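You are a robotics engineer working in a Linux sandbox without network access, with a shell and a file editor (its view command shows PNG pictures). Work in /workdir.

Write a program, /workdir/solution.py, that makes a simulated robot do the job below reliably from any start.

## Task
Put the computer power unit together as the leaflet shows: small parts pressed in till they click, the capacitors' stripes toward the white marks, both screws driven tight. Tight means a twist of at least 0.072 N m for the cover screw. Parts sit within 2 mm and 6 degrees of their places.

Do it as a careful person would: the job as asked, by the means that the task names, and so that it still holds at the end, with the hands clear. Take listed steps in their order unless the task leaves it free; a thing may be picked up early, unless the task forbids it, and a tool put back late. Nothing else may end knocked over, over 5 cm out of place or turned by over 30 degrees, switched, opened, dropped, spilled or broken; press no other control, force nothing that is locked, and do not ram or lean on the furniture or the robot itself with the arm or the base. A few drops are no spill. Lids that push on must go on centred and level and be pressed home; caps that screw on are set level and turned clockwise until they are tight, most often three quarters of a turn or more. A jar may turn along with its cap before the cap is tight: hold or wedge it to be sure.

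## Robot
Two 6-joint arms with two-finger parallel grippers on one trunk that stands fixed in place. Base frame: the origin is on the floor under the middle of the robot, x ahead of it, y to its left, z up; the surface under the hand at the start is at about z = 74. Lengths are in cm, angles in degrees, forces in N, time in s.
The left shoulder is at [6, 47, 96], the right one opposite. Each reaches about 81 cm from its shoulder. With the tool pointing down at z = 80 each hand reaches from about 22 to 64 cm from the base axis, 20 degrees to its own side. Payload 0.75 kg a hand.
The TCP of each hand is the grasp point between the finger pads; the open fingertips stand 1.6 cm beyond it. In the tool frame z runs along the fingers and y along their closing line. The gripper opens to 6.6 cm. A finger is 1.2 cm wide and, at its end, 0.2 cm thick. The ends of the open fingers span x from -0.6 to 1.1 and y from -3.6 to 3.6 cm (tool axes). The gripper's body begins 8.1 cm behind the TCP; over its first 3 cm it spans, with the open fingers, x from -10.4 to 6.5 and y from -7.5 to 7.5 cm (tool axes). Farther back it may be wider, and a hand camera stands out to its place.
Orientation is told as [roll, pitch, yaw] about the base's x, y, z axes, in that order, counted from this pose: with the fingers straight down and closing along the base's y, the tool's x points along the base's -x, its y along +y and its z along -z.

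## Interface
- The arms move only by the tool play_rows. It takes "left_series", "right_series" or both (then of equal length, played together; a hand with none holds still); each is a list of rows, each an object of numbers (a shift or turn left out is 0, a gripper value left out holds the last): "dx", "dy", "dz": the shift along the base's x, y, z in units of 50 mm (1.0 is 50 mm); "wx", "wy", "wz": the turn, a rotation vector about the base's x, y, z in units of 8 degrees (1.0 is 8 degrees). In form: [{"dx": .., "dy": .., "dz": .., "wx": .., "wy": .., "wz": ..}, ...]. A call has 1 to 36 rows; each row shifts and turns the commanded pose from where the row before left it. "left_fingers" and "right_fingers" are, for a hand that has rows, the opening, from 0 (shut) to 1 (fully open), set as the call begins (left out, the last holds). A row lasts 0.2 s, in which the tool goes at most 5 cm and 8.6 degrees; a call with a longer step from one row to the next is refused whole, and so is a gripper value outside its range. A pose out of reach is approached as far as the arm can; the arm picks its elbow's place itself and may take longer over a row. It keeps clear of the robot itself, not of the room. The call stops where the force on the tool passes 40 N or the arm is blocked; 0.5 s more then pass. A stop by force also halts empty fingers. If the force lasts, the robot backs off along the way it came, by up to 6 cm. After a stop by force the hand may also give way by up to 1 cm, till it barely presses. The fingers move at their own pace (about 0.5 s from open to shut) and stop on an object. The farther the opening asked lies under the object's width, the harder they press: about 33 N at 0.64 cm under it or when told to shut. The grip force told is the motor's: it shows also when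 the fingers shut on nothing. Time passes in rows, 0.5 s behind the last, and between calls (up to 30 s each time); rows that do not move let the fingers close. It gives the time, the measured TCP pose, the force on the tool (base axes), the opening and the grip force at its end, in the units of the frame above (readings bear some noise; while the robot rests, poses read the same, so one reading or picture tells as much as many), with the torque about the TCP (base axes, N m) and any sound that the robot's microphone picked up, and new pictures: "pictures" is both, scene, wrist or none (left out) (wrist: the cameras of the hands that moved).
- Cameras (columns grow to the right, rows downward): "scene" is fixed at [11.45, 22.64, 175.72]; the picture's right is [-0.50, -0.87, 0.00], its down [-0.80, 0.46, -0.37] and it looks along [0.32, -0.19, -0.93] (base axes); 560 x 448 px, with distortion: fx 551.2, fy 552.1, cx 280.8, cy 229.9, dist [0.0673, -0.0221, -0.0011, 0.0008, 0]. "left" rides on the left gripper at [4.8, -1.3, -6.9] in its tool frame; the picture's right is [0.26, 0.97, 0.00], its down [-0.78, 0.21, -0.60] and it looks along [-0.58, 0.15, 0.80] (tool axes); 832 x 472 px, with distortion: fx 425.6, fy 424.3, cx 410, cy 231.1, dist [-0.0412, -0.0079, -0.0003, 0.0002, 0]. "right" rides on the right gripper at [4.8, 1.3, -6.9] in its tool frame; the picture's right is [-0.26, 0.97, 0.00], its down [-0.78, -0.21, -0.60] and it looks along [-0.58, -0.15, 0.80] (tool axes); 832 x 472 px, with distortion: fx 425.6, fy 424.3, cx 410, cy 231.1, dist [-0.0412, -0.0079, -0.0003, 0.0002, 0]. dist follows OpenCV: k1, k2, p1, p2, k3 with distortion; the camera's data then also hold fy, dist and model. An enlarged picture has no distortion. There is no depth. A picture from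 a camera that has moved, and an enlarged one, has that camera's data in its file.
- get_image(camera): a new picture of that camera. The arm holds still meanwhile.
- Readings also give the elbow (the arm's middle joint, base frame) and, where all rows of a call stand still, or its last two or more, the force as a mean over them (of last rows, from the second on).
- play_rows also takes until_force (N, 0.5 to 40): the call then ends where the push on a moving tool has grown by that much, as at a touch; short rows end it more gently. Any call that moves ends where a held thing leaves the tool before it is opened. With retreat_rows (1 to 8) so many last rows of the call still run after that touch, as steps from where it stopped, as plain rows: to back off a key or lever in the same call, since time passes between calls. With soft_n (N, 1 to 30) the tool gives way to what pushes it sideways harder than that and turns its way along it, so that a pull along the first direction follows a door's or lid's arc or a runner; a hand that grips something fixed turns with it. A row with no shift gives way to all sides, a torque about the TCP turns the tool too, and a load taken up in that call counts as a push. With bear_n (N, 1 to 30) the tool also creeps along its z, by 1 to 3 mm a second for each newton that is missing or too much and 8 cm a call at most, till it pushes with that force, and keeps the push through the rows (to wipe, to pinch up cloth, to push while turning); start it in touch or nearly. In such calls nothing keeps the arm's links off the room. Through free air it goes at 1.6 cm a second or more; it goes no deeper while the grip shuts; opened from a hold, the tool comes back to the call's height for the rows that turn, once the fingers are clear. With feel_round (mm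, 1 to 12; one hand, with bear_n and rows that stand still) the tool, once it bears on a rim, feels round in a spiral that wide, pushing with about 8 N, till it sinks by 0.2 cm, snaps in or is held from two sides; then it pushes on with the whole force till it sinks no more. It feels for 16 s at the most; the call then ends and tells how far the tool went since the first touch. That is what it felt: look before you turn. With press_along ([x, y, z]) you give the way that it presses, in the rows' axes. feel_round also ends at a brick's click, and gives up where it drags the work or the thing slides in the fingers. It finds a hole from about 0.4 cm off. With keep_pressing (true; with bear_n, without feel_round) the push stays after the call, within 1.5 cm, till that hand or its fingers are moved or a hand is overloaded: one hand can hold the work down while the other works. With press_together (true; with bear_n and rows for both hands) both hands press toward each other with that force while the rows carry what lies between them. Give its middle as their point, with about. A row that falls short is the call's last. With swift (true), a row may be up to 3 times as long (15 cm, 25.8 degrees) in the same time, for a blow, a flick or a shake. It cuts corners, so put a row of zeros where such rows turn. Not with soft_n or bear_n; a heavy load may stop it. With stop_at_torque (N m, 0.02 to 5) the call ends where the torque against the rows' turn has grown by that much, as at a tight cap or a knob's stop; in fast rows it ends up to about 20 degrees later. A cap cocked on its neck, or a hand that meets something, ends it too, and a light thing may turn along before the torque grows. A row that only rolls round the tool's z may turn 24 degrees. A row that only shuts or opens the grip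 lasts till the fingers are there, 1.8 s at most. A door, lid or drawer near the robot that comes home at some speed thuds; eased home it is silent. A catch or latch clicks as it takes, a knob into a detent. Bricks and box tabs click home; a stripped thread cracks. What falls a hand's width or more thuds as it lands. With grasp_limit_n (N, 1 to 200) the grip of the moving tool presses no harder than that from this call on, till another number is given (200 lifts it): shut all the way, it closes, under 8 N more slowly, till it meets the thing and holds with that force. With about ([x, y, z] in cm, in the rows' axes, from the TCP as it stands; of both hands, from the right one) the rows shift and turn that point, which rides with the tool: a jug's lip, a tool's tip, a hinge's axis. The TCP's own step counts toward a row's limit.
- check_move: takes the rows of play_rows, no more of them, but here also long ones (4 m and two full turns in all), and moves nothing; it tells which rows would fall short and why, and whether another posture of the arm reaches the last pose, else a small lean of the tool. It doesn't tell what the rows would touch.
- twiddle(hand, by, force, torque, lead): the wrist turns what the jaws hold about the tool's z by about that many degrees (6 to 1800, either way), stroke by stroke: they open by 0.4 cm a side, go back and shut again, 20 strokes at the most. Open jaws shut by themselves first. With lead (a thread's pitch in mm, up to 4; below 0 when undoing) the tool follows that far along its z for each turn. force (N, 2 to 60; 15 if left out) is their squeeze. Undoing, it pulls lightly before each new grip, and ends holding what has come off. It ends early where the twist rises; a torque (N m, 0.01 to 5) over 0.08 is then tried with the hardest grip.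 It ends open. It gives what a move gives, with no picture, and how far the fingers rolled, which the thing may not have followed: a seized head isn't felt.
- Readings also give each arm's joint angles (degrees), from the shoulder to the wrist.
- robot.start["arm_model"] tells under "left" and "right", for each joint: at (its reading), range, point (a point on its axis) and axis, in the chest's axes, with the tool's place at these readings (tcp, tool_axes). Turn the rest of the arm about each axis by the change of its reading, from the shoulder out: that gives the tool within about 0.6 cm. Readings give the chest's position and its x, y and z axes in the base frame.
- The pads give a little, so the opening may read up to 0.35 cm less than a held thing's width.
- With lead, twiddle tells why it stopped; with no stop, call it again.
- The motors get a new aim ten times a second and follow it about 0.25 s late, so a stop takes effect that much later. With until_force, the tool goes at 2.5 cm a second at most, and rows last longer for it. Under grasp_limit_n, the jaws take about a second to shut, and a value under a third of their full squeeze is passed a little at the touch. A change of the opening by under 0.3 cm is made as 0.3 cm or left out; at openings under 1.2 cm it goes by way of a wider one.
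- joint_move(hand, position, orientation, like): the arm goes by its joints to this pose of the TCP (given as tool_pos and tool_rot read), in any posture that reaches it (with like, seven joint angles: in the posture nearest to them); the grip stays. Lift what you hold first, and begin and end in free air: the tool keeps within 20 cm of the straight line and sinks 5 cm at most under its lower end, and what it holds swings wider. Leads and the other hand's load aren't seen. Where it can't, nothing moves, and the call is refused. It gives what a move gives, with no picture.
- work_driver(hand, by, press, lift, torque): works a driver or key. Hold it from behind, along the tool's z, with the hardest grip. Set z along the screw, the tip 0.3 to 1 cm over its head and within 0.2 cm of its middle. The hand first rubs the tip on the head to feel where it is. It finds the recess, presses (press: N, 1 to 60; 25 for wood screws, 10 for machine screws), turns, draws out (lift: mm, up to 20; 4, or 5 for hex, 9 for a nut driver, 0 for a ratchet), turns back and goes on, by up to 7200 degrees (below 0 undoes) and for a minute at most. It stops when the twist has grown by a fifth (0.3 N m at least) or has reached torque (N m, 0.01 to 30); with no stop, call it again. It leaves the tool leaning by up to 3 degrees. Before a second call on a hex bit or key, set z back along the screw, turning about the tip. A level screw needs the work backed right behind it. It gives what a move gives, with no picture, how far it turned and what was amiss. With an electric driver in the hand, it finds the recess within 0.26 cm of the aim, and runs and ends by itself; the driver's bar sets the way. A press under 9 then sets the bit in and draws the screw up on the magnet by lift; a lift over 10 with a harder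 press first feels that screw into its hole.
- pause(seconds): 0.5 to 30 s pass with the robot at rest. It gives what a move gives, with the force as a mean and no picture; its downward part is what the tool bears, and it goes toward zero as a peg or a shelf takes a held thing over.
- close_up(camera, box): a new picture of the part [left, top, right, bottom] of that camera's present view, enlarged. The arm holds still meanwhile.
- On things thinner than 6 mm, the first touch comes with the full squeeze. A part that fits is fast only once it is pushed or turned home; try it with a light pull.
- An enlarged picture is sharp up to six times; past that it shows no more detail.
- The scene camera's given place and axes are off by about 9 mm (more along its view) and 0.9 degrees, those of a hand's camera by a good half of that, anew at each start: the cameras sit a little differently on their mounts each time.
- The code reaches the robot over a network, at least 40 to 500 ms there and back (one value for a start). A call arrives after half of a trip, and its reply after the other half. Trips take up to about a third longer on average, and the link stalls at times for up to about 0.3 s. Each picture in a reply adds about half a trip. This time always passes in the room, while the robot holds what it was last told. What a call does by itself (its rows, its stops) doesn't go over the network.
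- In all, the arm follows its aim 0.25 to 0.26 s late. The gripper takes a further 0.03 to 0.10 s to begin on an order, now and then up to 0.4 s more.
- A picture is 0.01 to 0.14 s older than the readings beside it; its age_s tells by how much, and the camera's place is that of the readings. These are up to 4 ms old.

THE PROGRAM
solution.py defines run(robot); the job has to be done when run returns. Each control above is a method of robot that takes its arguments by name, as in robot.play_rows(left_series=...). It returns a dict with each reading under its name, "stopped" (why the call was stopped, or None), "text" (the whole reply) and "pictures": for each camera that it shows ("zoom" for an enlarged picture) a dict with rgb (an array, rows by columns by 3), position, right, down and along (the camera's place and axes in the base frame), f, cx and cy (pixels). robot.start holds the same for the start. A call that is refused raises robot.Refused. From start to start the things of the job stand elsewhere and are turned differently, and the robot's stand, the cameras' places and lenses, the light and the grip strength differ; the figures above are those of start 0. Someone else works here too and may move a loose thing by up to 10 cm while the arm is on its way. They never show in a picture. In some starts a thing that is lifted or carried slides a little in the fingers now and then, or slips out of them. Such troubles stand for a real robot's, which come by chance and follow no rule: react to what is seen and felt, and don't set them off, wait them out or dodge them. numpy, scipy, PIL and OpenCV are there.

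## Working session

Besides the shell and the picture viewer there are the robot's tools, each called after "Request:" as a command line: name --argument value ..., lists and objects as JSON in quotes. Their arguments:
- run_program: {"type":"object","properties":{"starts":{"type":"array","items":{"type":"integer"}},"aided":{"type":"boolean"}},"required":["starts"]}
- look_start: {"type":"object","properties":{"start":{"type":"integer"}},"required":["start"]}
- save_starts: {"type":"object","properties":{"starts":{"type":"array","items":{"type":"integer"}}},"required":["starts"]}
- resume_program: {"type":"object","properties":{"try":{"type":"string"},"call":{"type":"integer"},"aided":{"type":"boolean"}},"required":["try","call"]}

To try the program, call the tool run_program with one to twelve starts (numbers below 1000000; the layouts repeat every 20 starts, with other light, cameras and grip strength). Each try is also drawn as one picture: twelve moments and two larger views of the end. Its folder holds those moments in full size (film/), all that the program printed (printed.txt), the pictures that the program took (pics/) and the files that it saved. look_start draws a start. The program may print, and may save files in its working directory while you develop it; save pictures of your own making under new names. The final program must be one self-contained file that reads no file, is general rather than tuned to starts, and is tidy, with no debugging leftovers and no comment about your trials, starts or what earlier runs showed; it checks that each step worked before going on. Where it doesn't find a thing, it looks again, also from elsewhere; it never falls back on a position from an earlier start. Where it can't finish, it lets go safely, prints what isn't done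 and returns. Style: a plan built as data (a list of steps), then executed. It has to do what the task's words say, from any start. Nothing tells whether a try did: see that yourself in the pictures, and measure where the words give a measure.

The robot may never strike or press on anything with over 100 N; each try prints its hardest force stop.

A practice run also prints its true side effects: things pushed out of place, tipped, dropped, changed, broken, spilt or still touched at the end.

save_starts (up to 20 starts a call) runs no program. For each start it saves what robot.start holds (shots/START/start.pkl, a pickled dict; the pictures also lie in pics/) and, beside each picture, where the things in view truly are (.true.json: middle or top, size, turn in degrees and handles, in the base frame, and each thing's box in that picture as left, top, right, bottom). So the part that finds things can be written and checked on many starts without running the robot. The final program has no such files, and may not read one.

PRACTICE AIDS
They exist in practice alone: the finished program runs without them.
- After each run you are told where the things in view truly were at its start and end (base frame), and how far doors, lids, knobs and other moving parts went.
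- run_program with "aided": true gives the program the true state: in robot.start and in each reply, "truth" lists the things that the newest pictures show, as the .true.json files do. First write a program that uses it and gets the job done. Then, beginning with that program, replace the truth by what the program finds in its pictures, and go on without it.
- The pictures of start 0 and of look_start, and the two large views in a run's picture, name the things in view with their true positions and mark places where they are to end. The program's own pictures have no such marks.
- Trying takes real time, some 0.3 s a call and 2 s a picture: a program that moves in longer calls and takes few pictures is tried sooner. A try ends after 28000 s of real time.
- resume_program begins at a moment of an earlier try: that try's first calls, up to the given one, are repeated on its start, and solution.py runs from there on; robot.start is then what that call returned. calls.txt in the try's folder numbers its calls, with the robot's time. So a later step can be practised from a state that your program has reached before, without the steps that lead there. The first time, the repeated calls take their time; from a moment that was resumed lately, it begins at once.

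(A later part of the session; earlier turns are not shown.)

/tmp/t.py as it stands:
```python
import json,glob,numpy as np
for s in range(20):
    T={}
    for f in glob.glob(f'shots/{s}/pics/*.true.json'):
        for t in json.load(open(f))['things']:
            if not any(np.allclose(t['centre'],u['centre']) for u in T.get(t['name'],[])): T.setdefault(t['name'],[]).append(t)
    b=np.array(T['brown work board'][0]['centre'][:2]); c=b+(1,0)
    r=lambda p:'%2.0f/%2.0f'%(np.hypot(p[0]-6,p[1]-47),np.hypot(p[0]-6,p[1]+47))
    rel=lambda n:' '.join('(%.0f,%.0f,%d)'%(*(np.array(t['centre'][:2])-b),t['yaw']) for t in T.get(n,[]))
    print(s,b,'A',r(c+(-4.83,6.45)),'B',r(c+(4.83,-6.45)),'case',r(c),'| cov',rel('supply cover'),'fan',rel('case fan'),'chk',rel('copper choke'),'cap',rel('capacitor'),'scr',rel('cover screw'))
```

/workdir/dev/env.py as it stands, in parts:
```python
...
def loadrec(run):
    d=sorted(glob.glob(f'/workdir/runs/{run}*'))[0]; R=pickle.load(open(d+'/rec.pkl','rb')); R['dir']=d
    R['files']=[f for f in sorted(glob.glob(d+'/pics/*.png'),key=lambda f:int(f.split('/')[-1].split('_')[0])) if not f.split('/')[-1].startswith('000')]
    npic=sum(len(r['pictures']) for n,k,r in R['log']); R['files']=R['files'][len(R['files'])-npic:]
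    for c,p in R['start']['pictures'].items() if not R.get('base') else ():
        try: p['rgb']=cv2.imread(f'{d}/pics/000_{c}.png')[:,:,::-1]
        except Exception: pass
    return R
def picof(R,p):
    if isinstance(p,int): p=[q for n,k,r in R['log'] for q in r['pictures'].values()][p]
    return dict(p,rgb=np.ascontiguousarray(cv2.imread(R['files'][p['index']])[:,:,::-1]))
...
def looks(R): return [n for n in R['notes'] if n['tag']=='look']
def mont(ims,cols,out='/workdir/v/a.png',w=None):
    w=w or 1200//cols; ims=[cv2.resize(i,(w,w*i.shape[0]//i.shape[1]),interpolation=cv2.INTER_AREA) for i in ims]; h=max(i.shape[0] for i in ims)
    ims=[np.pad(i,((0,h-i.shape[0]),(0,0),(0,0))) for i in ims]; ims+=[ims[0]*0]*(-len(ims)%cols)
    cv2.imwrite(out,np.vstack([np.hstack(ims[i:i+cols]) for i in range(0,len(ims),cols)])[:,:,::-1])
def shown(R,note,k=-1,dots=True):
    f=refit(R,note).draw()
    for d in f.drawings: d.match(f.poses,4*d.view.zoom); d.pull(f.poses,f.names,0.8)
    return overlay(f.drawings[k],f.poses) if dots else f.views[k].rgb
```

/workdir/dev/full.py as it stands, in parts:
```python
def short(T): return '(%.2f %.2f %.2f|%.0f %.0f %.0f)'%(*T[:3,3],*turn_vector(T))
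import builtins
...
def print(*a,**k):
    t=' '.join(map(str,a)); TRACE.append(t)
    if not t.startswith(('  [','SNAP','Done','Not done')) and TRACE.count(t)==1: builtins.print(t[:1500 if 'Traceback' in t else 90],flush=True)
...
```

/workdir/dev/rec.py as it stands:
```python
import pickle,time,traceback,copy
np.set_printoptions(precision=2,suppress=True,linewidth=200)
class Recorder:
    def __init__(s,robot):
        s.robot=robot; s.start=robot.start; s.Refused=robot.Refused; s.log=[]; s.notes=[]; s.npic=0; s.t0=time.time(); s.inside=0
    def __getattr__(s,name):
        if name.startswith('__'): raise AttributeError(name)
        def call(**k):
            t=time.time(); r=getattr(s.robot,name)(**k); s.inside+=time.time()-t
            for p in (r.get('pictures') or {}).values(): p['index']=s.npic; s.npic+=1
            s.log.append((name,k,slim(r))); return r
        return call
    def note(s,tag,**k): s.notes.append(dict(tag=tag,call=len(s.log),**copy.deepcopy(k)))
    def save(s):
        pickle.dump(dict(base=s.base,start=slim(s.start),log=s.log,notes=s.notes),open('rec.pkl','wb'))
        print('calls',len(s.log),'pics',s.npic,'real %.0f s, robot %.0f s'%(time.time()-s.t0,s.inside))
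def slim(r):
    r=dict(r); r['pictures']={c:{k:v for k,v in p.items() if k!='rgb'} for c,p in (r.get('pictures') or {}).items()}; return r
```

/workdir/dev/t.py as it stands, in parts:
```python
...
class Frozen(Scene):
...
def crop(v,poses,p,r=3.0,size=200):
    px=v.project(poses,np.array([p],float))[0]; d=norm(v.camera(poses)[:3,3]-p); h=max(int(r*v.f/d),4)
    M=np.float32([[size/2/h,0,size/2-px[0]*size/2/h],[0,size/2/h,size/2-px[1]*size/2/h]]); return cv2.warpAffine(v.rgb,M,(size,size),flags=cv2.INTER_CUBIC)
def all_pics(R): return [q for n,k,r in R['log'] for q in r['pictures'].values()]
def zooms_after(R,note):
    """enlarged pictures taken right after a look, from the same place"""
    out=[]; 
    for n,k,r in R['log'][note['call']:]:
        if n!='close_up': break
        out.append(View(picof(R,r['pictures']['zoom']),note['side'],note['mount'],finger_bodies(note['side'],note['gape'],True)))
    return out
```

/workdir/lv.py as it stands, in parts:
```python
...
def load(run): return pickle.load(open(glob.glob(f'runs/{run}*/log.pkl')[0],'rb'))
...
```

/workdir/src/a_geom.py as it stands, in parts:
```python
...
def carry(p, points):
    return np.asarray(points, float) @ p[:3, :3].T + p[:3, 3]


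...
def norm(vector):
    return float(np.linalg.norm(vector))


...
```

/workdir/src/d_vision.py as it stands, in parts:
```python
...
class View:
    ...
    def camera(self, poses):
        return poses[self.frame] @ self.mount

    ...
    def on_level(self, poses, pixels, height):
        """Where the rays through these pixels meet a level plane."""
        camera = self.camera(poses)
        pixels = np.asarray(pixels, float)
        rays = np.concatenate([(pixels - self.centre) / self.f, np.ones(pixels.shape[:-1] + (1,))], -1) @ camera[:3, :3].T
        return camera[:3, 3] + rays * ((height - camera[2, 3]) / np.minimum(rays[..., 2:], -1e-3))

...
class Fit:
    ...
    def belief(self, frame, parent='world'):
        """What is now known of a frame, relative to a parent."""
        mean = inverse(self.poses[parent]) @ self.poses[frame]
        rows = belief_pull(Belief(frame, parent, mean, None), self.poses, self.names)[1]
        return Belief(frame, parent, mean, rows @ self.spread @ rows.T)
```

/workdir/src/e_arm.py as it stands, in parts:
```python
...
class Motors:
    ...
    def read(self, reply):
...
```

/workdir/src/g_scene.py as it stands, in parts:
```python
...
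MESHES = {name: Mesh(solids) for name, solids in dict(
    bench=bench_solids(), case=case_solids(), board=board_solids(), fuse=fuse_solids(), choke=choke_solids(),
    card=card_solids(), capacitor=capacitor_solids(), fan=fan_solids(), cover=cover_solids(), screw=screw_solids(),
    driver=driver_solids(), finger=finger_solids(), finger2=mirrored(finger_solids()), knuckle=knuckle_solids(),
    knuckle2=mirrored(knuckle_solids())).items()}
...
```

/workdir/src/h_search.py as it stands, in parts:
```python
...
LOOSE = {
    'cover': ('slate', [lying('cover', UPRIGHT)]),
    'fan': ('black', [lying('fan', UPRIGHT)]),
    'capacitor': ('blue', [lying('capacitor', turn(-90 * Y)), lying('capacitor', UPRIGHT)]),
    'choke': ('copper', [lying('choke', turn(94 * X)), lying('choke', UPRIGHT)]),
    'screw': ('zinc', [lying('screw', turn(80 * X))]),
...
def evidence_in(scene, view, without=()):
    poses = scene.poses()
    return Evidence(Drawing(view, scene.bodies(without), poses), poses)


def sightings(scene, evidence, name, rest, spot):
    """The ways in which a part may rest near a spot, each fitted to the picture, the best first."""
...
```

View /workdir/v/a.png

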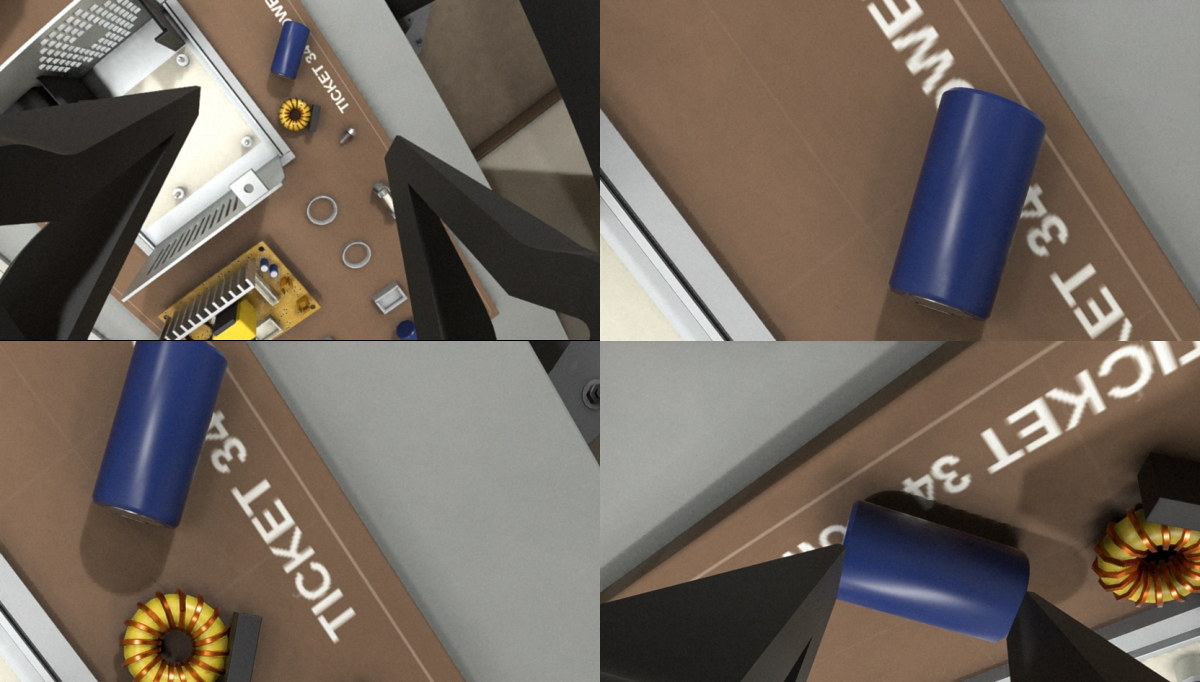

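```bash
cd /workdir && cat src/d_vision.py
```

```text
# ---------------------------------------------------------------- seeing
# Things are found by drawing their meshes as a camera should see them and moving
# them until the drawn edges lie on the edges in the picture.

# A mesh that rides on the pose named frame; a blind one only hides what is behind it.
Body = namedtuple('Body', 'mesh frame offset blind', defaults=(np.eye(4), False))
# A belief that frame lies at mean, relative to parent; spread is the covariance in the parent's axes.
Belief = namedtuple('Belief', 'frame parent mean spread')

OPPONENT = np.array([[0.3, 0.3, 0.3], [1.0, 0.0, -1.0], [0.58, -1.16, 0.58]], np.float32)
PAINT_RGB = np.array([paint[:3] for paint in PAINTS.values()], np.float32)
PAINT_SURE = np.array([paint[3] for paint in PAINTS.values()])


def tones(rgb):
    """Brightness and two hues on a log scale, where casts and shadows are mere offsets."""
    return np.log(np.asarray(rgb, np.float32) + 14.0) @ OPPONENT.T


def look_up(image, pixels):
    flat = np.asarray(pixels, np.float32).reshape(-1, 2)
    padded = np.zeros((-(-len(flat) // 4096) * 4096 or 4096, 2), np.float32)
    padded[:len(flat)] = flat
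    values = cv2.remap(image, padded.reshape(-1, 4096, 2), None, cv2.INTER_LINEAR, borderMode=cv2.BORDER_REPLICATE)
    return values.reshape(len(padded), -1)[:len(flat)].reshape(pixels.shape[:-1] + image.shape[2:])


def spread_of(*deviations):
    return np.diag(np.square(np.asarray(deviations, float)))


def both(rotation):
    return np.kron(np.eye(2), rotation[:3, :3])


def lever(arm):
    """Takes a step about one point to the same step about a point arm away."""
    result = np.eye(6)
    result[:3, 3:] = np.radians(np.cross(np.eye(3), arm).T)
    return result


class View:
    """A picture without distortion, from a camera that rides at mount on the pose named frame."""

    def __init__(self, picture, frame, mount, bodies=()):
        self.frame, self.mount, self.bodies = frame, mount, list(bodies)
        self.f, self.centre = float(picture['f']), np.array([picture['cx'], picture['cy']], float)
        self.rgb = np.ascontiguousarray(picture['rgb'])
        self.height, self.width = self.rgb.shape[:2]
        self.zoom = math.sqrt(self.f / 425)
        if 'dist' in picture:
            lens = np.array([[self.f, 0, self.centre[0]], [0, picture['fy'], self.centre[1]], [0, 0, 1]])
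            ideal = np.array([[self.f, 0, self.centre[0]], [0, self.f, self.centre[1]], [0, 0, 1]])
            maps = cv2.initUndistortRectifyMap(lens, np.asarray(picture['dist'], float), None, ideal,
                                               (self.width, self.height), cv2.CV_32FC1)
            self.rgb = cv2.remap(self.rgb, *maps, cv2.INTER_CUBIC, borderMode=cv2.BORDER_REPLICATE)
        self.tones = tones(cv2.GaussianBlur(self.rgb.astype(np.float32), (0, 0), 0.7))

    def camera(self, poses):
        return poses[self.frame] @ self.mount

    def pixels(self, local):
        return self.f * local[..., :2] / np.maximum(local[..., 2:], 0.05) + self.centre

    def project(self, poses, points):
        return self.pixels(carry(inverse(self.camera(poses)), points))

    def on_level(self, poses, pixels, height):
        """Where the rays through these pixels meet a level plane."""
        camera = self.camera(poses)
        pixels = np.asarray(pixels, float)
        rays = np.concatenate([(pixels - self.centre) / self.f, np.ones(pixels.shape[:-1] + (1,))], -1) @ camera[:3, :3].T
        return camera[:3, 3] + rays * ((height - camera[2, 3]) / np.minimum(rays[..., 2:], -1e-3))

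    def holds(self, pixels, margin=0):
        return ((pixels >= margin) & (pixels <= (self.width - 1 - margin, self.height - 1 - margin))).all(-1)


def ranges(starts, counts):
    """The runs start, start + 1, ... joined, and the run that each number belongs to."""
    run = np.repeat(np.arange(len(counts)), counts)
    return np.arange(len(run)) + np.repeat(starts - np.cumsum(counts) + counts, counts), run


def rasterize(view, triangles):
    """Index (-1 for none) and depth of the nearest triangle at each pixel."""
    width, height = view.width, view.height
    seen = view.pixels(triangles)
    ahead = triangles[..., 2].min(1) > 0.05
    low, high = seen.min(1), seen.max(1)
    top = np.where(ahead, np.clip(np.ceil(low[:, 1]), 0, height), 0).astype(int)
    bottom = np.where(ahead, np.clip(np.floor(high[:, 1]) + 1, 0, height), height).astype(int)
    borders = np.cross(np.roll(triangles, -1, 1), np.roll(triangles, -2, 1))
    volume = np.einsum('ij,ij->i', triangles[:, 0], borders[:, 0])
    shown = (volume < -1e-9) & (triangles[..., 2].max(1) > 0.05) & ~(ahead & ((high[:, 0] < 0) | (low[:, 0] > width)))
    borders /= np.where(shown, volume, 1.0)[:, None, None]
    rows, face = ranges(top, np.where(shown, bottom - top, 0))
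    slope = borders[face, :, 0] / view.f
    level = (borders[face, :, 1] * ((rows - view.centre[1]) / view.f)[:, None] + borders[face, :, 2]
             - slope * view.centre[0])
    slope = np.where(np.abs(slope) < 1e-12, 1e-12, slope)
    crossing = -level / slope
    left = np.clip(np.ceil(np.where(slope > 0, crossing, -1e9).max(1) - 1e-6), 0, width).astype(int)
    right = np.clip(np.floor(np.where(slope < 0, crossing, 1e9).min(1) + 1e-6) + 1, 0, width).astype(int)
    columns, span = ranges(left, np.maximum(right - left, 0))
    nearness = slope.sum(1)[span] * columns + level.sum(1)[span]
    keys = np.zeros(width * height, np.int64)
    np.maximum.at(keys, (rows * width)[span] + columns, ((nearness * 1e9).astype(np.int64) << 20) + face[span] + 1)
    keys = keys.reshape(height, width)
    return (keys & 0xFFFFF) - 1, 1e9 / np.maximum(keys >> 20, 1e5)


class Drawing:
    """What a view should show, with points sampled along the edges that are in plain sight."""

    def __init__(self, view, bodies, poses, spacing=5.0):
        bodies = bodies + view.bodies
        self.view, self.bodies = view, bodies
        to_camera = inverse(view.camera(poses))
        places = [poses[body.frame] @ body.offset for body in bodies]
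        points = [carry(to_camera @ place, body.mesh.points) for body, place in zip(bodies, places)]
        triangles = [p[body.mesh.faces] for body, p in zip(bodies, points)]
        face, self.depth = rasterize(view, np.vstack(triangles))
        upward = np.concatenate([body.mesh.normals @ place[2, :3] for body, place in zip(bodies, places)] + [[1.0]])
        paint = np.concatenate([body.mesh.paint for body in bodies] + [[list(PAINTS).index('table')]])
        owner = np.repeat(np.r_[np.arange(len(bodies)), -1], [len(t) for t in triangles] + [1])
        self.face_rgb = PAINT_RGB[paint] * (0.62 + 0.38 * np.clip(upward, -0.3, 1.0))[:, None]
        self.face, self.owner, self.paint = face, owner[face], paint[face]
        blind = np.array([body.blind for body in bodies] + [False])
        self.hidden = cv2.dilate(blind[self.owner].astype(np.uint8), np.ones((7, 7), np.uint8)) > 0

        found = [self.sample(k, points[k], triangles[k], spacing) for k, body in enumerate(bodies) if not body.blind]
        body, edge, part, local, direction = (np.concatenate(column) for column in zip(*found))
        at = view.pixels(local)
        along = view.pixels(local + 0.01 * direction) - at
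        normal = along[:, ::-1] * (1, -1) / np.maximum(np.linalg.norm(along, axis=1, keepdims=True), 1e-9)
        beside = np.rint(at[:, None] + normal[:, None] * np.array([-2.6, -1.1, 1.1, 2.6])[:, None]).astype(int)
        column, row = beside[..., 0], beside[..., 1]
        faces = face[row, column]
        shade = tones(self.face_rgb)[faces]
        contrast = (shade[:, 2] + shade[:, 3] - shade[:, 0] - shade[:, 1]) / 2
        strength = np.linalg.norm(contrast, axis=1)
        paints = paint[faces]
        depths = self.depth[row[:, 1:3], column[:, 1:3]]
        stepped = np.abs(depths[:, 0] - depths[:, 1]) > 0.4
        keep = ((depths.max(1) > local[:, 2] * (1 - 2.5 / view.f) - 0.04)
                & (owner[faces[:, 1:3]] == body[:, None]).any(1) & ~self.hidden[row, column].any(1)
                & (paints[:, 0] == paints[:, 1]) & (paints[:, 2] == paints[:, 3])
                & ((strength > 0.08) | stepped))
        unlike = paints[:, 1] != paints[:, 2]
        sure = PAINT_SURE[paints[:, 1:3]].all(1)
        self.trust = np.where(unlike, np.where(sure, 1.0, 0.7), 0.35)[keep]
        self.signed = (sure & (strength > np.where(unlike, 0.15, 0.25)))[keep]
        self.contrast = (np.where(strength[:, None] > 0.08, contrast, X) / np.maximum(strength, 0.08)[:, None])[keep]
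        self.contrast /= np.linalg.norm(self.contrast, axis=1, keepdims=True)
        self.body, self.edge, self.part, self.normal = body[keep], edge[keep], part[keep], normal[keep]
        self.frames = np.array([b.frame for b in bodies])[self.body]
        self.anchored = local[keep]
        for frame in set(self.frames):
            mine = self.frames == frame
            self.anchored[mine] = carry(inverse(to_camera @ poses[frame]), self.anchored[mine])
        self.targets = self.scores = self.fit = None

    def sample(self, index, points, triangles, spacing):
        mesh, view = self.bodies[index].mesh, self.view
        facing = np.einsum('ij,ij->i', np.cross(triangles[:, 1], triangles[:, 2]), triangles[:, 0]) < 0
        sides = facing[mesh.sides]
        edges = np.flatnonzero(np.where(mesh.sharp, sides.any(1), sides[:, 0] != sides[:, 1]))
        a, b = points[mesh.edges[edges, 0]], points[mesh.edges[edges, 1]]
        length = np.linalg.norm(view.pixels(a) - view.pixels(b), axis=1) / spacing
        counts = np.minimum(np.floor(length + (edges * 0.618) % 1), 600).astype(int)
        step, run = ranges(np.zeros(len(edges), int), counts)
        part = (step + 0.5) / counts[run]
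        local = a[run] + part[:, None] * (b - a)[run]
        keep = (local[:, 2] > 1.0) & view.holds(view.pixels(local), 5)
        direction = (b - a) / np.maximum(np.linalg.norm(b - a, axis=1, keepdims=True), 1e-9)
        return np.full(keep.sum(), index), edges[run][keep], part[keep], local[keep], direction[run][keep]

    def image(self):
        return self.face_rgb[self.face]

    def locate(self, poses):
        """The edge points in the world, in the camera's axes and in the picture."""
        world = np.empty_like(self.anchored)
        for frame in set(self.frames):
            mine = self.frames == frame
            world[mine] = carry(poses[frame], self.anchored[mine])
        local = carry(inverse(self.view.camera(poses)), world)
        return world, local, self.view.pixels(local)

    def share(self, frame):
        """For each point: 1 if it rides on the frame, -1 if the camera does, 0 if both or neither."""
        return (self.frames == frame).astype(float) - (self.view.frame == frame)

    def drift(self, poses, local):
        """How each point moves in the picture for a shift in the world."""
        axes = self.view.camera(poses)[:3, :3].T
        return (axes[:2] - (local[:, :2] / local[:, 2:])[:, :, None] * axes[2]) * (self.view.f / local[:, 2])[:, None, None]

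    def match(self, poses, reach):
        """Note the likeliest edges in the picture within reach pixels across each point."""
        at = self.locate(poses)[2]
        steps = np.arange(-int(reach) - 2, int(reach) + 3)
        line = at[:, None] + self.normal[:, None] * steps[:, None]
        along = 1.6 * self.normal[:, None, ::-1] * (1, -1)
        profile = look_up(self.view.tones, np.stack([line - along, line, line + along])).mean(0)
        change = profile[:, 2:] - profile[:, :-2]
        size = np.linalg.norm(change, axis=2)
        agreed = np.einsum('ijk,ik->ij', change, self.contrast)
        response = np.where(self.signed[:, None], agreed - 0.3 * np.sqrt(np.maximum(size**2 - agreed**2, 0)), size)
        before, here, after = response[:, :-2], response[:, 1:-1], response[:, 2:]
        peaks = np.where((here >= before) & (here > after), here - np.where(self.signed, 0.015, 0.03)[:, None], 0)
        best = np.argsort(-peaks, axis=1)[:, :4]
        before, here, after, peaks = (np.take_along_axis(v, best, 1) for v in (before, here, after, peaks))
        offset = steps[2:-2][best] + np.clip((after - before) / np.maximum(2 * (2 * here - before - after), 1e-6), -0.5, 0.5)
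        self.targets = np.einsum('ij,ij->i', at, self.normal)[:, None] + offset
        peaks = np.maximum(peaks, 0) * self.view.holds(at, 2)[:, None]
        self.scores = peaks / (peaks + 0.08)

    def pull(self, poses, names, blur):
        """Normal equations of this view for the free poses, with matches weighed at blur pixels."""
        world, local, at = self.locate(poses)
        misses = self.targets - np.einsum('ij,ij->i', at, self.normal)[:, None]
        width = np.hypot(blur * self.view.zoom, 0.015 * self.view.f / local[:, 2])
        shares = self.scores**2 * np.exp(-0.5 * (misses / width[:, None])**2)
        total = shares.sum(1)
        self.fit = total / (total + 0.06)
        self.miss = (shares * misses).sum(1) / np.maximum(total, 1e-12)
        weight = self.trust * self.fit
        crowd = np.bincount(self.body, weight, len(self.bodies))[self.body]
        self.weight = 0.25 * weight / (1.0 + crowd / 60.0) / width**2
        across = np.einsum('ij,ijk->ik', self.normal, self.drift(poses, local))
        rows = np.hstack([self.share(name)[:, None] * np.c_[across, np.radians(np.cross(world - poses[name][:3, 3], across))]
                          for name in names])
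        return rows.T @ (rows * self.weight[:, None]), rows.T @ (self.weight * self.miss)


def belief_pull(belief, poses, names):
    """The miss of a belief and its change with each free pose, in the parent's axes."""
    parent, child = poses[belief.parent], poses[belief.frame]
    axes = both(parent).T
    rows = np.zeros((6, 6 * len(names)))
    for k, name in enumerate(names):
        if name == belief.frame:
            rows[:, 6 * k:6 * k + 6] = axes
        elif name == belief.parent:
            rows[:, 6 * k:6 * k + 6] = -axes @ lever(child[:3, 3] - parent[:3, 3])
    return axes @ gap(child, parent @ belief.mean), rows


class Fit:
    """Poses that best explain some views, given beliefs about the free ones."""

    def __init__(self, views, bodies, poses, beliefs):
        self.views, self.bodies, self.poses, self.beliefs = views, bodies, dict(poses), beliefs
        self.names = list(dict.fromkeys(belief.frame for belief in beliefs))
        self.drawings, self.spread = [], None

    def draw(self):
        self.drawings = [Drawing(view, self.bodies, self.poses) for view in self.views]
        return self

    def equations(self, blur=None):
        matrix, vector = np.zeros((6 * len(self.names),) * 2), np.zeros(6 * len(self.names))
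        for belief in self.beliefs:
            miss, rows = belief_pull(belief, self.poses, self.names)
            weighed = rows.T @ np.linalg.inv(belief.spread)
            matrix, vector = matrix + weighed @ rows, vector + weighed @ miss
        for drawing in self.drawings if blur else ():
            more = drawing.pull(self.poses, self.names, blur)
            matrix, vector = matrix + more[0], vector + more[1]
        return matrix, vector

    def move(self, step):
        for name, part in zip(self.names, step.reshape(-1, 6)):
            self.poses[name] = nudged(self.poses[name], part)

    def carry_along(self, frame, moved):
        """Put a frame at a new pose, together with the frames that rest on it."""
        change = moved @ inverse(self.poses[frame])
        for name in self.riders(frame):
            self.poses[name] = change @ self.poses[name]

    def riders(self, frame):
        return [frame] + [name for b in self.beliefs if b.parent == frame for name in self.riders(b.frame)]

    def settle(self, reach, finest=0.8):
        for drawing in self.drawings:
            drawing.match(self.poses, reach * drawing.view.zoom)
        for blur in np.geomspace(max(reach / 2.5, finest), max(finest, reach / 10), 8):
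            matrix, vector = self.equations(blur)
            self.move(np.linalg.solve(matrix, vector))
        self.spread = np.linalg.inv(matrix)
        return self

    def refine(self, *reaches):
        for reach in reaches:
            self.draw().settle(reach)
        return self

    def search(self, frame, spread, scales=(6.0, 3.0), tries=1500):
        """Move one pose to the best of many drawn at random, comparing blurred pictures."""
        random = np.random.default_rng(0)
        for scale in scales:
            probes = [self.probe(drawing, frame, scale) for drawing in self.draw().drawings]
            probes = [probe for probe in probes if len(probe[1])]
            if not probes:
                break
            weights = np.linalg.inv(spread)
            steps = random.multivariate_normal(np.zeros(6), spread, tries)
            steps[0] = 0
            for shrink in (0.3, 0.15, 0.07, 0.0):
                score = sum(self.likeness(steps, *probe) for probe in probes) / len(probes)
                score -= 0.002 * np.einsum('ij,jk,ik->i', steps, weights, steps)
                best = steps[np.argsort(-score)[:20]]
                steps = np.vstack([best, np.repeat(best, tries // 40, 0)])
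                steps[20:] += shrink * random.multivariate_normal(np.zeros(6), spread, len(steps) - 20)
            self.carry_along(frame, nudged(self.poses[frame], best[0]))
            spread = spread * 0.16
        return self

    def probe(self, drawing, frame, scale):
        def slopes(image):
            soft = cv2.GaussianBlur(cv2.resize(image, None, fx=0.5, fy=0.5, interpolation=cv2.INTER_AREA), (0, 0), scale / 2)
            slope = np.dstack([cv2.Sobel(soft, cv2.CV_32F, 1, 0), cv2.Sobel(soft, cv2.CV_32F, 0, 1)]) * scale / 8
            return slope / (np.linalg.norm(slope, axis=2, keepdims=True) + 0.06)

        world, local, at = drawing.locate(self.poses)
        share = sum(drawing.share(name) for name in self.riders(frame))
        drift = drawing.drift(self.poses, local) * share[:, None, None]
        motion = np.concatenate([drift, np.radians(np.cross((world - self.poses[frame][:3, 3])[:, None], drift))], 2)
        moving = np.flatnonzero((share != 0) & drawing.view.holds(at, 2))
        moving = moving[::max(1, len(moving) // 400)]
        expected = slopes(tones(drawing.image()))[tuple((at[moving, ::-1] / 2).astype(int).T)]
        seen = np.pad(slopes(drawing.view.tones), ((1, 1), (1, 1), (0, 0)))
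        return seen, at[moving], motion[moving], expected * drawing.trust[moving, None]

    @staticmethod
    def likeness(steps, seen, at, motion, expected):
        moved = (at.ravel() + steps @ motion.reshape(-1, 6).T).reshape(len(steps), -1, 2) / 2 + 1.25
        column = np.clip(moved[..., 0], 0, seen.shape[1] - 1).astype(int)
        row = np.clip(moved[..., 1], 0, seen.shape[0] - 1).astype(int)
        return np.einsum('ijk,jk->i', seen[row, column], expected) / max(np.square(expected).sum(), 1e-6)

    def support(self, *frames):
        """Which share of the edges of some frames' bodies (or of all) was found, and how many there are."""
        found = count = 0.0
        for drawing in self.drawings:
            mine = np.isin(drawing.frames, frames, invert=not frames)
            found += (drawing.trust * drawing.fit)[mine].sum()
            count += drawing.trust[mine].sum()
        return found / max(count, 1.0), count

    def belief(self, frame, parent='world'):
        """What is now known of a frame, relative to a parent."""
        mean = inverse(self.poses[parent]) @ self.poses[frame]
        rows = belief_pull(Belief(frame, parent, mean, None), self.poses, self.names)[1]
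        return Belief(frame, parent, mean, rows @ self.spread @ rows.T)
```

```bash
cd /workdir && ls runs | tr '\n' ' '; echo; python3 - <<'E'
import json,glob
f=sorted(glob.glob('shots/5/pics/*scene*.true.json'))[0]
d=json.load(open(f)); items=d if isinstance(d,list) else d.get('things',d)
print([t for t in items if 'screw' in t['name'] or 'work' in t['name']])
E
grep -n "def screw_solids" -A8 src/c_models.py; grep -n "def bench_solids" -A22 src/c_models.py; grep -n "^PAINTS" -A12 src/*.py
```

```text
002_start1 003_start1 004_start1 005_start1 006_start1 007_start1 007_start5 008_start1 008_start5 009_start1 010_start1 011_start1 012_start0 013_start11 013_start14 013_start17 013_start2 013_start3 013_start5 014_start0 015_start0 016_start0 017_start0 018_start0 019_start0 020_start0 021_start0 022_start0 023_start0 024_start0 025_start0 026_start0 027_start0 028_start0 029_start0 030_start0 031_start0 032_start0 033_start0 034_start0 035_start0 036_start0 036_start16 037_start0 037_start1 037_start14 037_start15 037_start2 037_start4 037_start5 037_start9 
[{'name': 'cover screw', 'centre': [35.7, 10.1, 75.5], 'size': [0.9, 0.9, 1.6], 'yaw': 67.0, 'tilt': 78, 'foot_top_z': [74.8, 76.3], 'box': [231, 278, 238, 284]}, {'name': 'cover screw', 'centre': [43.0, -10.9, 75.5], 'size': [0.9, 0.9, 1.6], 'yaw': -112.0, 'tilt': 78, 'foot_top_z': [74.8, 76.3]}, {'name': 'cross screwdriver', 'centre': [38.8, -30.9, 85.4], 'size': [20.4, 3.4, 3.1], 'yaw': -115.0, 'tilt': 87, 'foot_top_z': [75.1, 95.7], 'handles': [[38.9, -30.6, 91.1]], 'box': [390, 303, 416, 363]}, {'name': 'brown work board', 'centre': [47.5, 0.5, 78.3], 'size': [76.0, 30.0, 8.7], 'yaw': -90.0, 'tilt': 0, 'foot_top_z': [74.0, 82.7], 'box': [149, 181, 494, 435]}]
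154:def screw_solids():
155-    return lathe([(0, 0), (0.19, 0), (0.23, 0.06), (0.23, 1.18), (0.44, 1.18), (0.44, 1.46), (0.34, 1.56), (0, 1.56)], 'zinc')
156-
157-
158-def driver_solids():
159-    solids = lathe([(0, 0), (0.12, 0), (0.28, 0.42), (0.28, 1.57)], 'black', sides=16)
160-    solids += lathe([(0.28, 1.56), (0.28, 10.400)], 'steel', sides=16)
161-    solids += lathe([(0, 10.31), (0.9, 10.31), (1.3, 10.85), (1.2, 12.76)], 'orange')
162-    solids += lathe([(1.25, 12.76), (1.38, 13.27), (1.62, 15.14), (1.62, 18.84)], 'black')
45:def bench_solids():
46-    solids = box((-15, 15), (-38, 38), (-1.15, 0), 'brown')
47-    solids += twice(sheet_at((14.16, 14.25), (-36, 36), 0.01, 'line'))
48-    solids += twice(sheet_at((-13, 13), (37.15, 37.25), 0.01, 'line'))
49-    fence = box((7.37, 8.07), (-7.57, 7.57), (0, 0.54), 'grey')
50-    fence += box((-8.08, 8.08), (7.62, 8.32), (0, 0.47), 'grey')
51-    solids += placed(twice(fence), (1, 0, 0))
52-    solids += placed(twice(box((-4, 4), (2.24, 3.21), (0, 1.12), 'grey')), (6, 16.97, 0))
53-    for at in SPARE_RINGS:
54-        solids += flared_ring(at, (1.16, 1.35), (1.3, 1.43), 0.4, 'grey')
55-    solids += tray(SPARE_SOCKET, [(1.46, 1.07, 0), (1.47, 1.08, 0.68), (1.47, 1.08, 0.68), (1.22, 0.78, 0.22)], 'grey')
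56-    bracket = box((4.07, 4.38), (0.52, 1.63), (0, 0.78), 'grey') + box((3.26, 4.38), (1.33, 1.63), (0, 0.78), 'grey')
57-    solids += placed(twice(bracket + mirrored(bracket)), (6.03, 27.99, 0))
58-    for at in SCREW_STANDS:
59-        solids += flared_ring(at, (0.22, 0.51), (0.22, 0.66), 0.64, 'grey')
60-    solids += flared_ring(DRIVER_STAND, (0.59, 1.29), (0.76, 1.3), 7.54, 'grey')
61-    clip = twice(leaf(0.25, [(0.39, 0.52, 0), (0.39, 0.52, 1.11), (0.45, 0.55, 1.36)], 'steel'))
62-    stop = leaf(0.31, [(1.72, 1.82, 0), (1.72, 1.82, 1.24), (1.75, 1.85, 1.37)], 'steel')
63-    solids += placed(twice(placed(clip, (0, 1.3, 0)) + placed(stop, rotation=90 * Z)), (-11.49, 17, 0))
64-    wall = leaf(1.42, [(0.36, 0.59, 0), (0.36, 0.59, 1.88)], 'grey')
65-    stop = leaf(0.43, [(1.74, 1.97, 0), (1.74, 1.97, 0.75)], 'grey')
66-    return solids + placed(twice(wall + placed(stop, rotation=90 * Z)), (-11.51, 26.51, 0))
67-
src/b_mesh.py:5:PAINTS = {
src/b_mesh.py-6-    'brown': (100, 79, 66, True), 'grey': (160, 160, 160, True), 'black': (30, 30, 31, True),
src/b_mesh.py-7-    'slate': (62, 62, 66, True), 'ochre': (160, 115, 45, True), 'yellow': (205, 170, 30, True),
src/b_mesh.py-8-    'ivory': (205, 200, 182, True), 'white': (215, 215, 215, True), 'blue': (34, 46, 88, True),
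src/b_mesh.py-9-    'green': (40, 95, 50, True), 'orange': (215, 105, 45, True), 'red': (170, 35, 30, True),
src/b_mesh.py-10-    'copper': (145, 114, 42, True), 'line': (135, 115, 98, True), 'table': (140, 140, 138, False),
src/b_mesh.py-11-    'steel': (150, 150, 150, False), 'brass': (170, 125, 40, False), 'hole': (60, 55, 50, False),
src/b_mesh.py-12-    'silver': (150, 145, 140, False), 'zinc': (112, 108, 104, False), 'label': (125, 122, 115, False),
src/b_mesh.py-13-}
src/b_mesh.py-14-
src/b_mesh.py-15-
src/b_mesh.py-16-def hull(points, paint):
src/b_mesh.py-17-    points = np.asarray(points, float)
```

```bash
cd /workdir && export OMP_NUM_THREADS=1 OPENBLAS_NUM_THREADS=1 && cat > dev/scr.py <<'E'
exec(open('/workdir/dev/t.py').read())
import json
def truth_screws(start):
    T={}
    for f in glob.glob(f'/workdir/shots/{start%20}/pics/*.true.json'):
        d=json.load(open(f)); 
        for t in (d if isinstance(d,list) else d['things']): T[(t['name'],tuple(t['centre']))]=t
    W=[np.array(c) for n,c in T if 'work' in n][0]
    return [np.array(c)[:2]-W[:2] for n,c in T if n=='cover screw']
def zoom_cases(run):
    R=loadrec(run); start=int(R['dir'].split('start')[-1]); TS=truth_screws(start); out=[]
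    for n in looks(R):
        if len(n['pics'])!=1 or 'dist' not in all_pics(R)[n['pics'][0]]: continue
        for v in zooms_after(R,n):
            if v.f<1500: continue
            spot=v.on_level(n['poses'],np.array([[v.width/2,v.height/2]]),0.3)[0]*(1,1,0)
            out.append((run,n,v,spot,min(norm(spot[:2]-t) for t in TS)))
    return out
E
cat > /tmp/a.py <<'E'
exec(open('/workdir/dev/scr.py').read())
import sys
rows=[]
for run in sys.argv[2:]:
    seen=[]
    for run,n,v,spot,d in zoom_cases(run):
        if sum(norm(spot-s)<0.5 for s in seen)>=3: continue
        seen.append(spot)
        S=Frozen(n)
        for k in list(S.beliefs):
            if k.startswith('screw') and S.beliefs[k].parent=='world': del S.beliefs[k]
        ev=evidence_in(S,v); b=sightings(S,ev,'screw 9',LOOSE['screw'][1][0],spot)[0]
        mid=carry(b.belief.mean,MESHES['screw'].middle)
        rows.append(dict(run=run,d=d,spot=mid,b=tuple(b[:4]),place=b.belief.mean,im=crop(v,n['poses'],mid,1.5,100),pic=v.index,call=n['call'],dist=norm(v.camera(n['poses'])[:3,3]-mid)))
pickle.dump(rows,open(sys.argv[1],'wb'))
E
(python3 /tmp/a.py /tmp/r1.pkl 037_start1/ 037_start0 037_start2 037_start4 036_start0 2>&1 | tail -3 &  python3 /tmp/a.py /tmp/r2.pkl 037_start5 037_start9 037_start14 037_start15 036_start16 2>&1 | tail -3; wait); ls -la /tmp/r?.pkl
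```

```text
  File "<string>", line 11, in zoom_cases
  File "<string>", line 10, in loadrec
NotADirectoryError: [Errno 20] Not a directory: '/workdir/runs/037_start1/calls.txt/rec.pkl'
    rows.append(dict(run=run,d=d,spot=mid,b=tuple(b[:4]),place=b.belief.mean,im=crop(v,n['poses'],mid,1.5,100),pic=v.index,call=n['call'],dist=norm(v.camera(n['poses'])[:3,3]-mid)))
                                                                                                                   ^^^^^^^
AttributeError: 'View' object has no attribute 'index'ls: cannot access '/tmp/r?.pkl': No such file or directory
```

```bash
cd /workdir && export OMP_NUM_THREADS=1 OPENBLAS_NUM_THREADS=1 && sed -i 's/pic=v.index,//' /tmp/a.py && (python3 /tmp/a.py /tmp/r1.pkl 037_start1 037_start0 037_start2 037_start4 036_start0 2>&1 | tail -3 &  python3 /tmp/a.py /tmp/r2.pkl 037_start5 037_start9 037_start14 037_start15 036_start16 2>&1 | tail -3; wait); cat > /tmp/b.py <<'E'
exec(open('/workdir/dev/t.py').read())
rows=pickle.load(open('/tmp/r1.pkl','rb'))+pickle.load(open('/tmp/r2.pkl','rb'))
rows=[r for r in rows if r['b'][0]>0.35 or r['d']<1]
rows.sort(key=lambda r:(r['d']>1,-r['b'][0]))
ims=[]
for r in rows:
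    im=np.ascontiguousarray(r['im']); 
    cv2.putText(im,'%.2f %.2f'%(r['b'][0],r['b'][2]),(1,10),0,0.4,(255,255,0) if r['d']<1 else (255,80,80),1)
    cv2.putText(im,'%s e%d d%d'%(r['run'][9:],r['b'][3],r['dist']),(1,96),0,0.4,(0,255,255),1); ims.append(im)
print(len(ims)); mont(ims[:96],12)
E
rm -f v/a.png; python3 /tmp/b.py
```

```text
49
```

View /workdir/v/a.png

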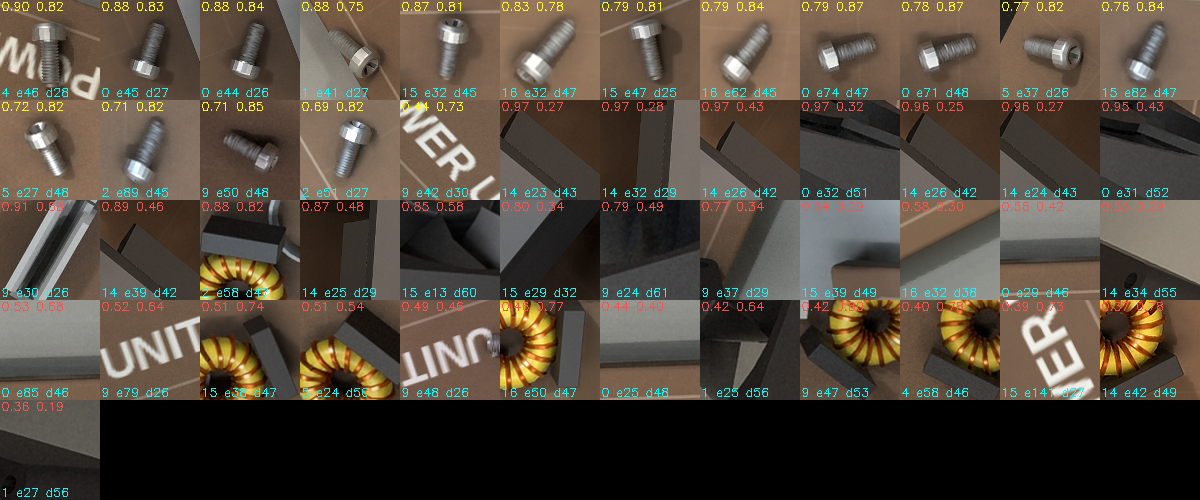

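```bash
cd /workdir && export OMP_NUM_THREADS=1 OPENBLAS_NUM_THREADS=1 && sed -n '525,680p' runs/037_start9/trace.txt | grep -v "travel\|look [lr]w reg" | cut -c1-150 | head -70; cat > /tmp/a.py <<'E'
exec(open('/workdir/dev/t.py').read())
R=loadrec('037_start9')
P=[(i,q['index']) for i,(n,k,r) in enumerate(R['log']) for q in r['pictures'].values()]
ims=[]
for c in (1126,1266,1185):
    i=[p for j,p in P if j<c][-1]; ims.append(picof(R,i)['rgb'])
n=[n for n in looks(R) if n['call']<=1126][-1]; ims.append(shown(R,n))
mont(ims,2)
E
rm -f v/a.png; python3 /tmp/a.py
```

```text
  [1047 t1893] FETCH screw 2 right (-13.19 -5.30 1.82|-119 128 -8) w0.9 span 1.0
  [1050 t1898] look rwz reg 0.86/579 screw 2 0.65/163 (-14.40 -6.93 0.01|8 111 131) pic 247
  [1051 t1902] trim left [ 0.1  -0.01 -0.15  0.07 -0.3   0.08]
  [1052 t1902] look rz reg 0.86/267 screw 2 0.60/87 (-14.40 -6.93 0.02|7 111 131) pic 248
  [1052 t1902] trim left [ 0.03  0.03  0.    0.02 -0.87  1.34]
  [1053 t1904] trim left [-0.04  0.01 -0.11  0.47 -0.55  0.1 ]
Setback: the fingers did not close on the screw 2.
  [1061 t1915] FETCH screw 2 left (-13.30 -5.28 1.81|-114 133 -8) w0.9 span 0.9
  [1066 t1934] look lwz reg 0.86/587 screw 2 0.65/147 (-14.41 -6.90 0.01|5 111 133) pic 251
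  [1067 t1937] trim left [-0.1   0.08 -0.17  0.39 -0.14  0.71]
  [1068 t1937] look lz reg 0.86/223 screw 2 0.62/87 (-14.41 -6.92 0.01|3 111 134) pic 252
  [1069 t1939] trim left [ 0.01 -0.04  0.14 -0.41 -0.17 -0.28]
  [1071 t1942] trim left [-0.03  0.01 -0.01 -0.18  0.03 -0.25]
Setback: the fingers did not close on the screw 2.
  [1080 t1954] FETCH screw 2 right (-13.42 -5.90 1.84|129 117 7) w0.9 span 0.9
  [1084 t1970] look rwz reg 0.88/854 screw 2 0.44/61 (-14.34 -6.87 -0.02|6 110 132) pic 255
  [1084 t1970] FORGET screw 2
Setback: the screw 2 is not where it was.
  [1126 t2031] spotted screw 2 (-11.57 26.42 0.23|82 1 2)
  [1128 t2031] PLAN screw 2 left lean 0>0 w0.9 final False to (-10.96 32.59 0.28|47 85 97) cpu 16
  [1131 t2052] look lwz reg 0.78/1140 screw 2 0.57/66 (-12.62 26.30 0.22|82 1 1) pic 278
  [1132 t2055] trim left [ 0.05  0.1  -0.35  0.08  0.04 -0.05]
  [1133 t2055] look lz reg 0.73/602 screw 2 0.58/28 (-12.60 26.30 0.23|81 1 1) pic 279
  [1134 t2057] trim left [-0.01 -0.08  0.07 -0.51  0.28 -0.06]
  [1136 t2061] trim left [ 0.06 -0.03  0.03 -0.2   0.13 -0.35]
Setback: the fingers did not close on the screw 2.
  [1144 t2071] FETCH screw 2 left (-11.73 24.38 1.73|142 110 -0) w0.9 span 1.1
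  [1147 t2078] look lwz reg 0.78/1046 screw 2 0.49/96 (-12.64 26.27 0.23|81 -0 0) pic 282
  [1147 t2078] FORGET screw 2
Setback: the screw 2 is not where it was.
  [1185 t2119] spotted screw 2 (-12.76 -2.97 0.22|9 -111 -134)
  [1187 t2119] PLAN screw 2 right lean 0>0 w1.6 final False to (-11.32 -16.51 0.21|40 -88 -106) cpu 16
  [1192 t2156] look rwz reg 0.86/954 screw 2 0.66/225 (-14.20 -1.30 0.21|4 -112 -137) pic 300
  [1193 t2160] trim left [ 0.05  0.02 -0.26 -0.26 -0.   -0.47]
  [1194 t2160] look rz reg 0.85/334 screw 2 0.53/60 (-14.24 -1.25 0.20|5 -114 -136) pic 301
  [1195 t2162] trim left [-0.05  0.03  0.13 -1.56 -0.2   0.48]
  [1204 t2176] trim left [-0.06 -0.02 -0.   -1.07 -0.15  0.33]
Setback: the fingers did not close on the screw 2.
  [1212 t2185] PLAN screw 2 right lean 0>0 w1.6 final False to (-11.36 -16.55 0.23|38 -91 -108) cpu 16
  [1215 t2204] look rwz reg 0.86/1015 screw 2 0.59/105 (-14.20 -1.20 0.20|5 -115 -135) pic 304
  [1216 t2207] trim left [-0.12 -0.04 -0.26 -0.34  0.14  0.04]
  [1217 t2207] look rz reg 0.86/326 screw 2 0.58/67 (-14.23 -1.19 0.21|5 -117 -133) pic 305
  [1219 t2210] trim left [-0.   -0.02  0.02 -1.19 -0.58 -0.23]
  [1221 t2214] trim left [-0.07 -0.03  0.1  -1.11 -0.34  0.09]
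Setback: the fingers did not close on the screw 2.
  [1229 t2223] PLAN screw 2 left lean 0>0 w1.6 final False to (-1.30 22.35 0.29|14 111 126) cpu 16
  [1233 t2253] look lwz reg 0.86/920 screw 2 0.43/67 (-14.16 -1.22 0.15|5 -116 -134) pic 308
  [1233 t2253] FORGET screw 2
Setback: the screw 2 is not where it was.
  [1266 t2292] spotted screw 2 (-11.37 24.95 0.23|7 -113 -134)
  [1268 t2292] FETCH screw 2 left (-11.51 26.55 1.71|-126 129 0) w0.9 span 1.0
  [1271 t2299] look lwz reg 0.76/931 screw 2 0.65/53 (-12.22 24.97 0.33|5 -113 -136) pic 325
  [1273 t2304] trim left [ 0.01  0.14 -0.36  0.43 -0.34  0.6 ]
  [1274 t2304] look lz reg 0.68/462 screw 2 0.59/24 (-12.21 24.95 0.32|5 -113 -135) pic 326
  [1278 t2311] trim left [-0.04 -0.04  0.06 -0.36  0.07  0.01]
  [1280 t2314] trim left [ 0.06 -0.04  0.05 -0.56 -0.34  0.12]
  [1283 t2319] look lz reg 0.17/337 screw 2 0.54/101 (-13.04 24.71 1.44|0 -113 -137) pic 327
  [1283 t2319] picked screw 2 opening 1.20
Setback: there is no place to put the screw 2 down.
Setback: there is no place to put the screw 2 down.
Setback: there is no place to put the screw 2 down.
Setback: there is no place to put the screw 2 down.
Setback: there is no place to put the screw 2 down.
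Setback: there is no place to put the screw 2 down.
Setback: there is no place to put the screw 2 down.
Could not set the second screw in its hole: there is no place to put the screw 2 down.
Not done: set the second screw in its hole; run the second screw down; drive the first screw tight; drive the second screw tight; put the driver back.
Setback: there is no place to put the screw 2 down.
Setback: there is no place to put the screw 2 down.
Setback: there is no place to put the screw 2 down.
```

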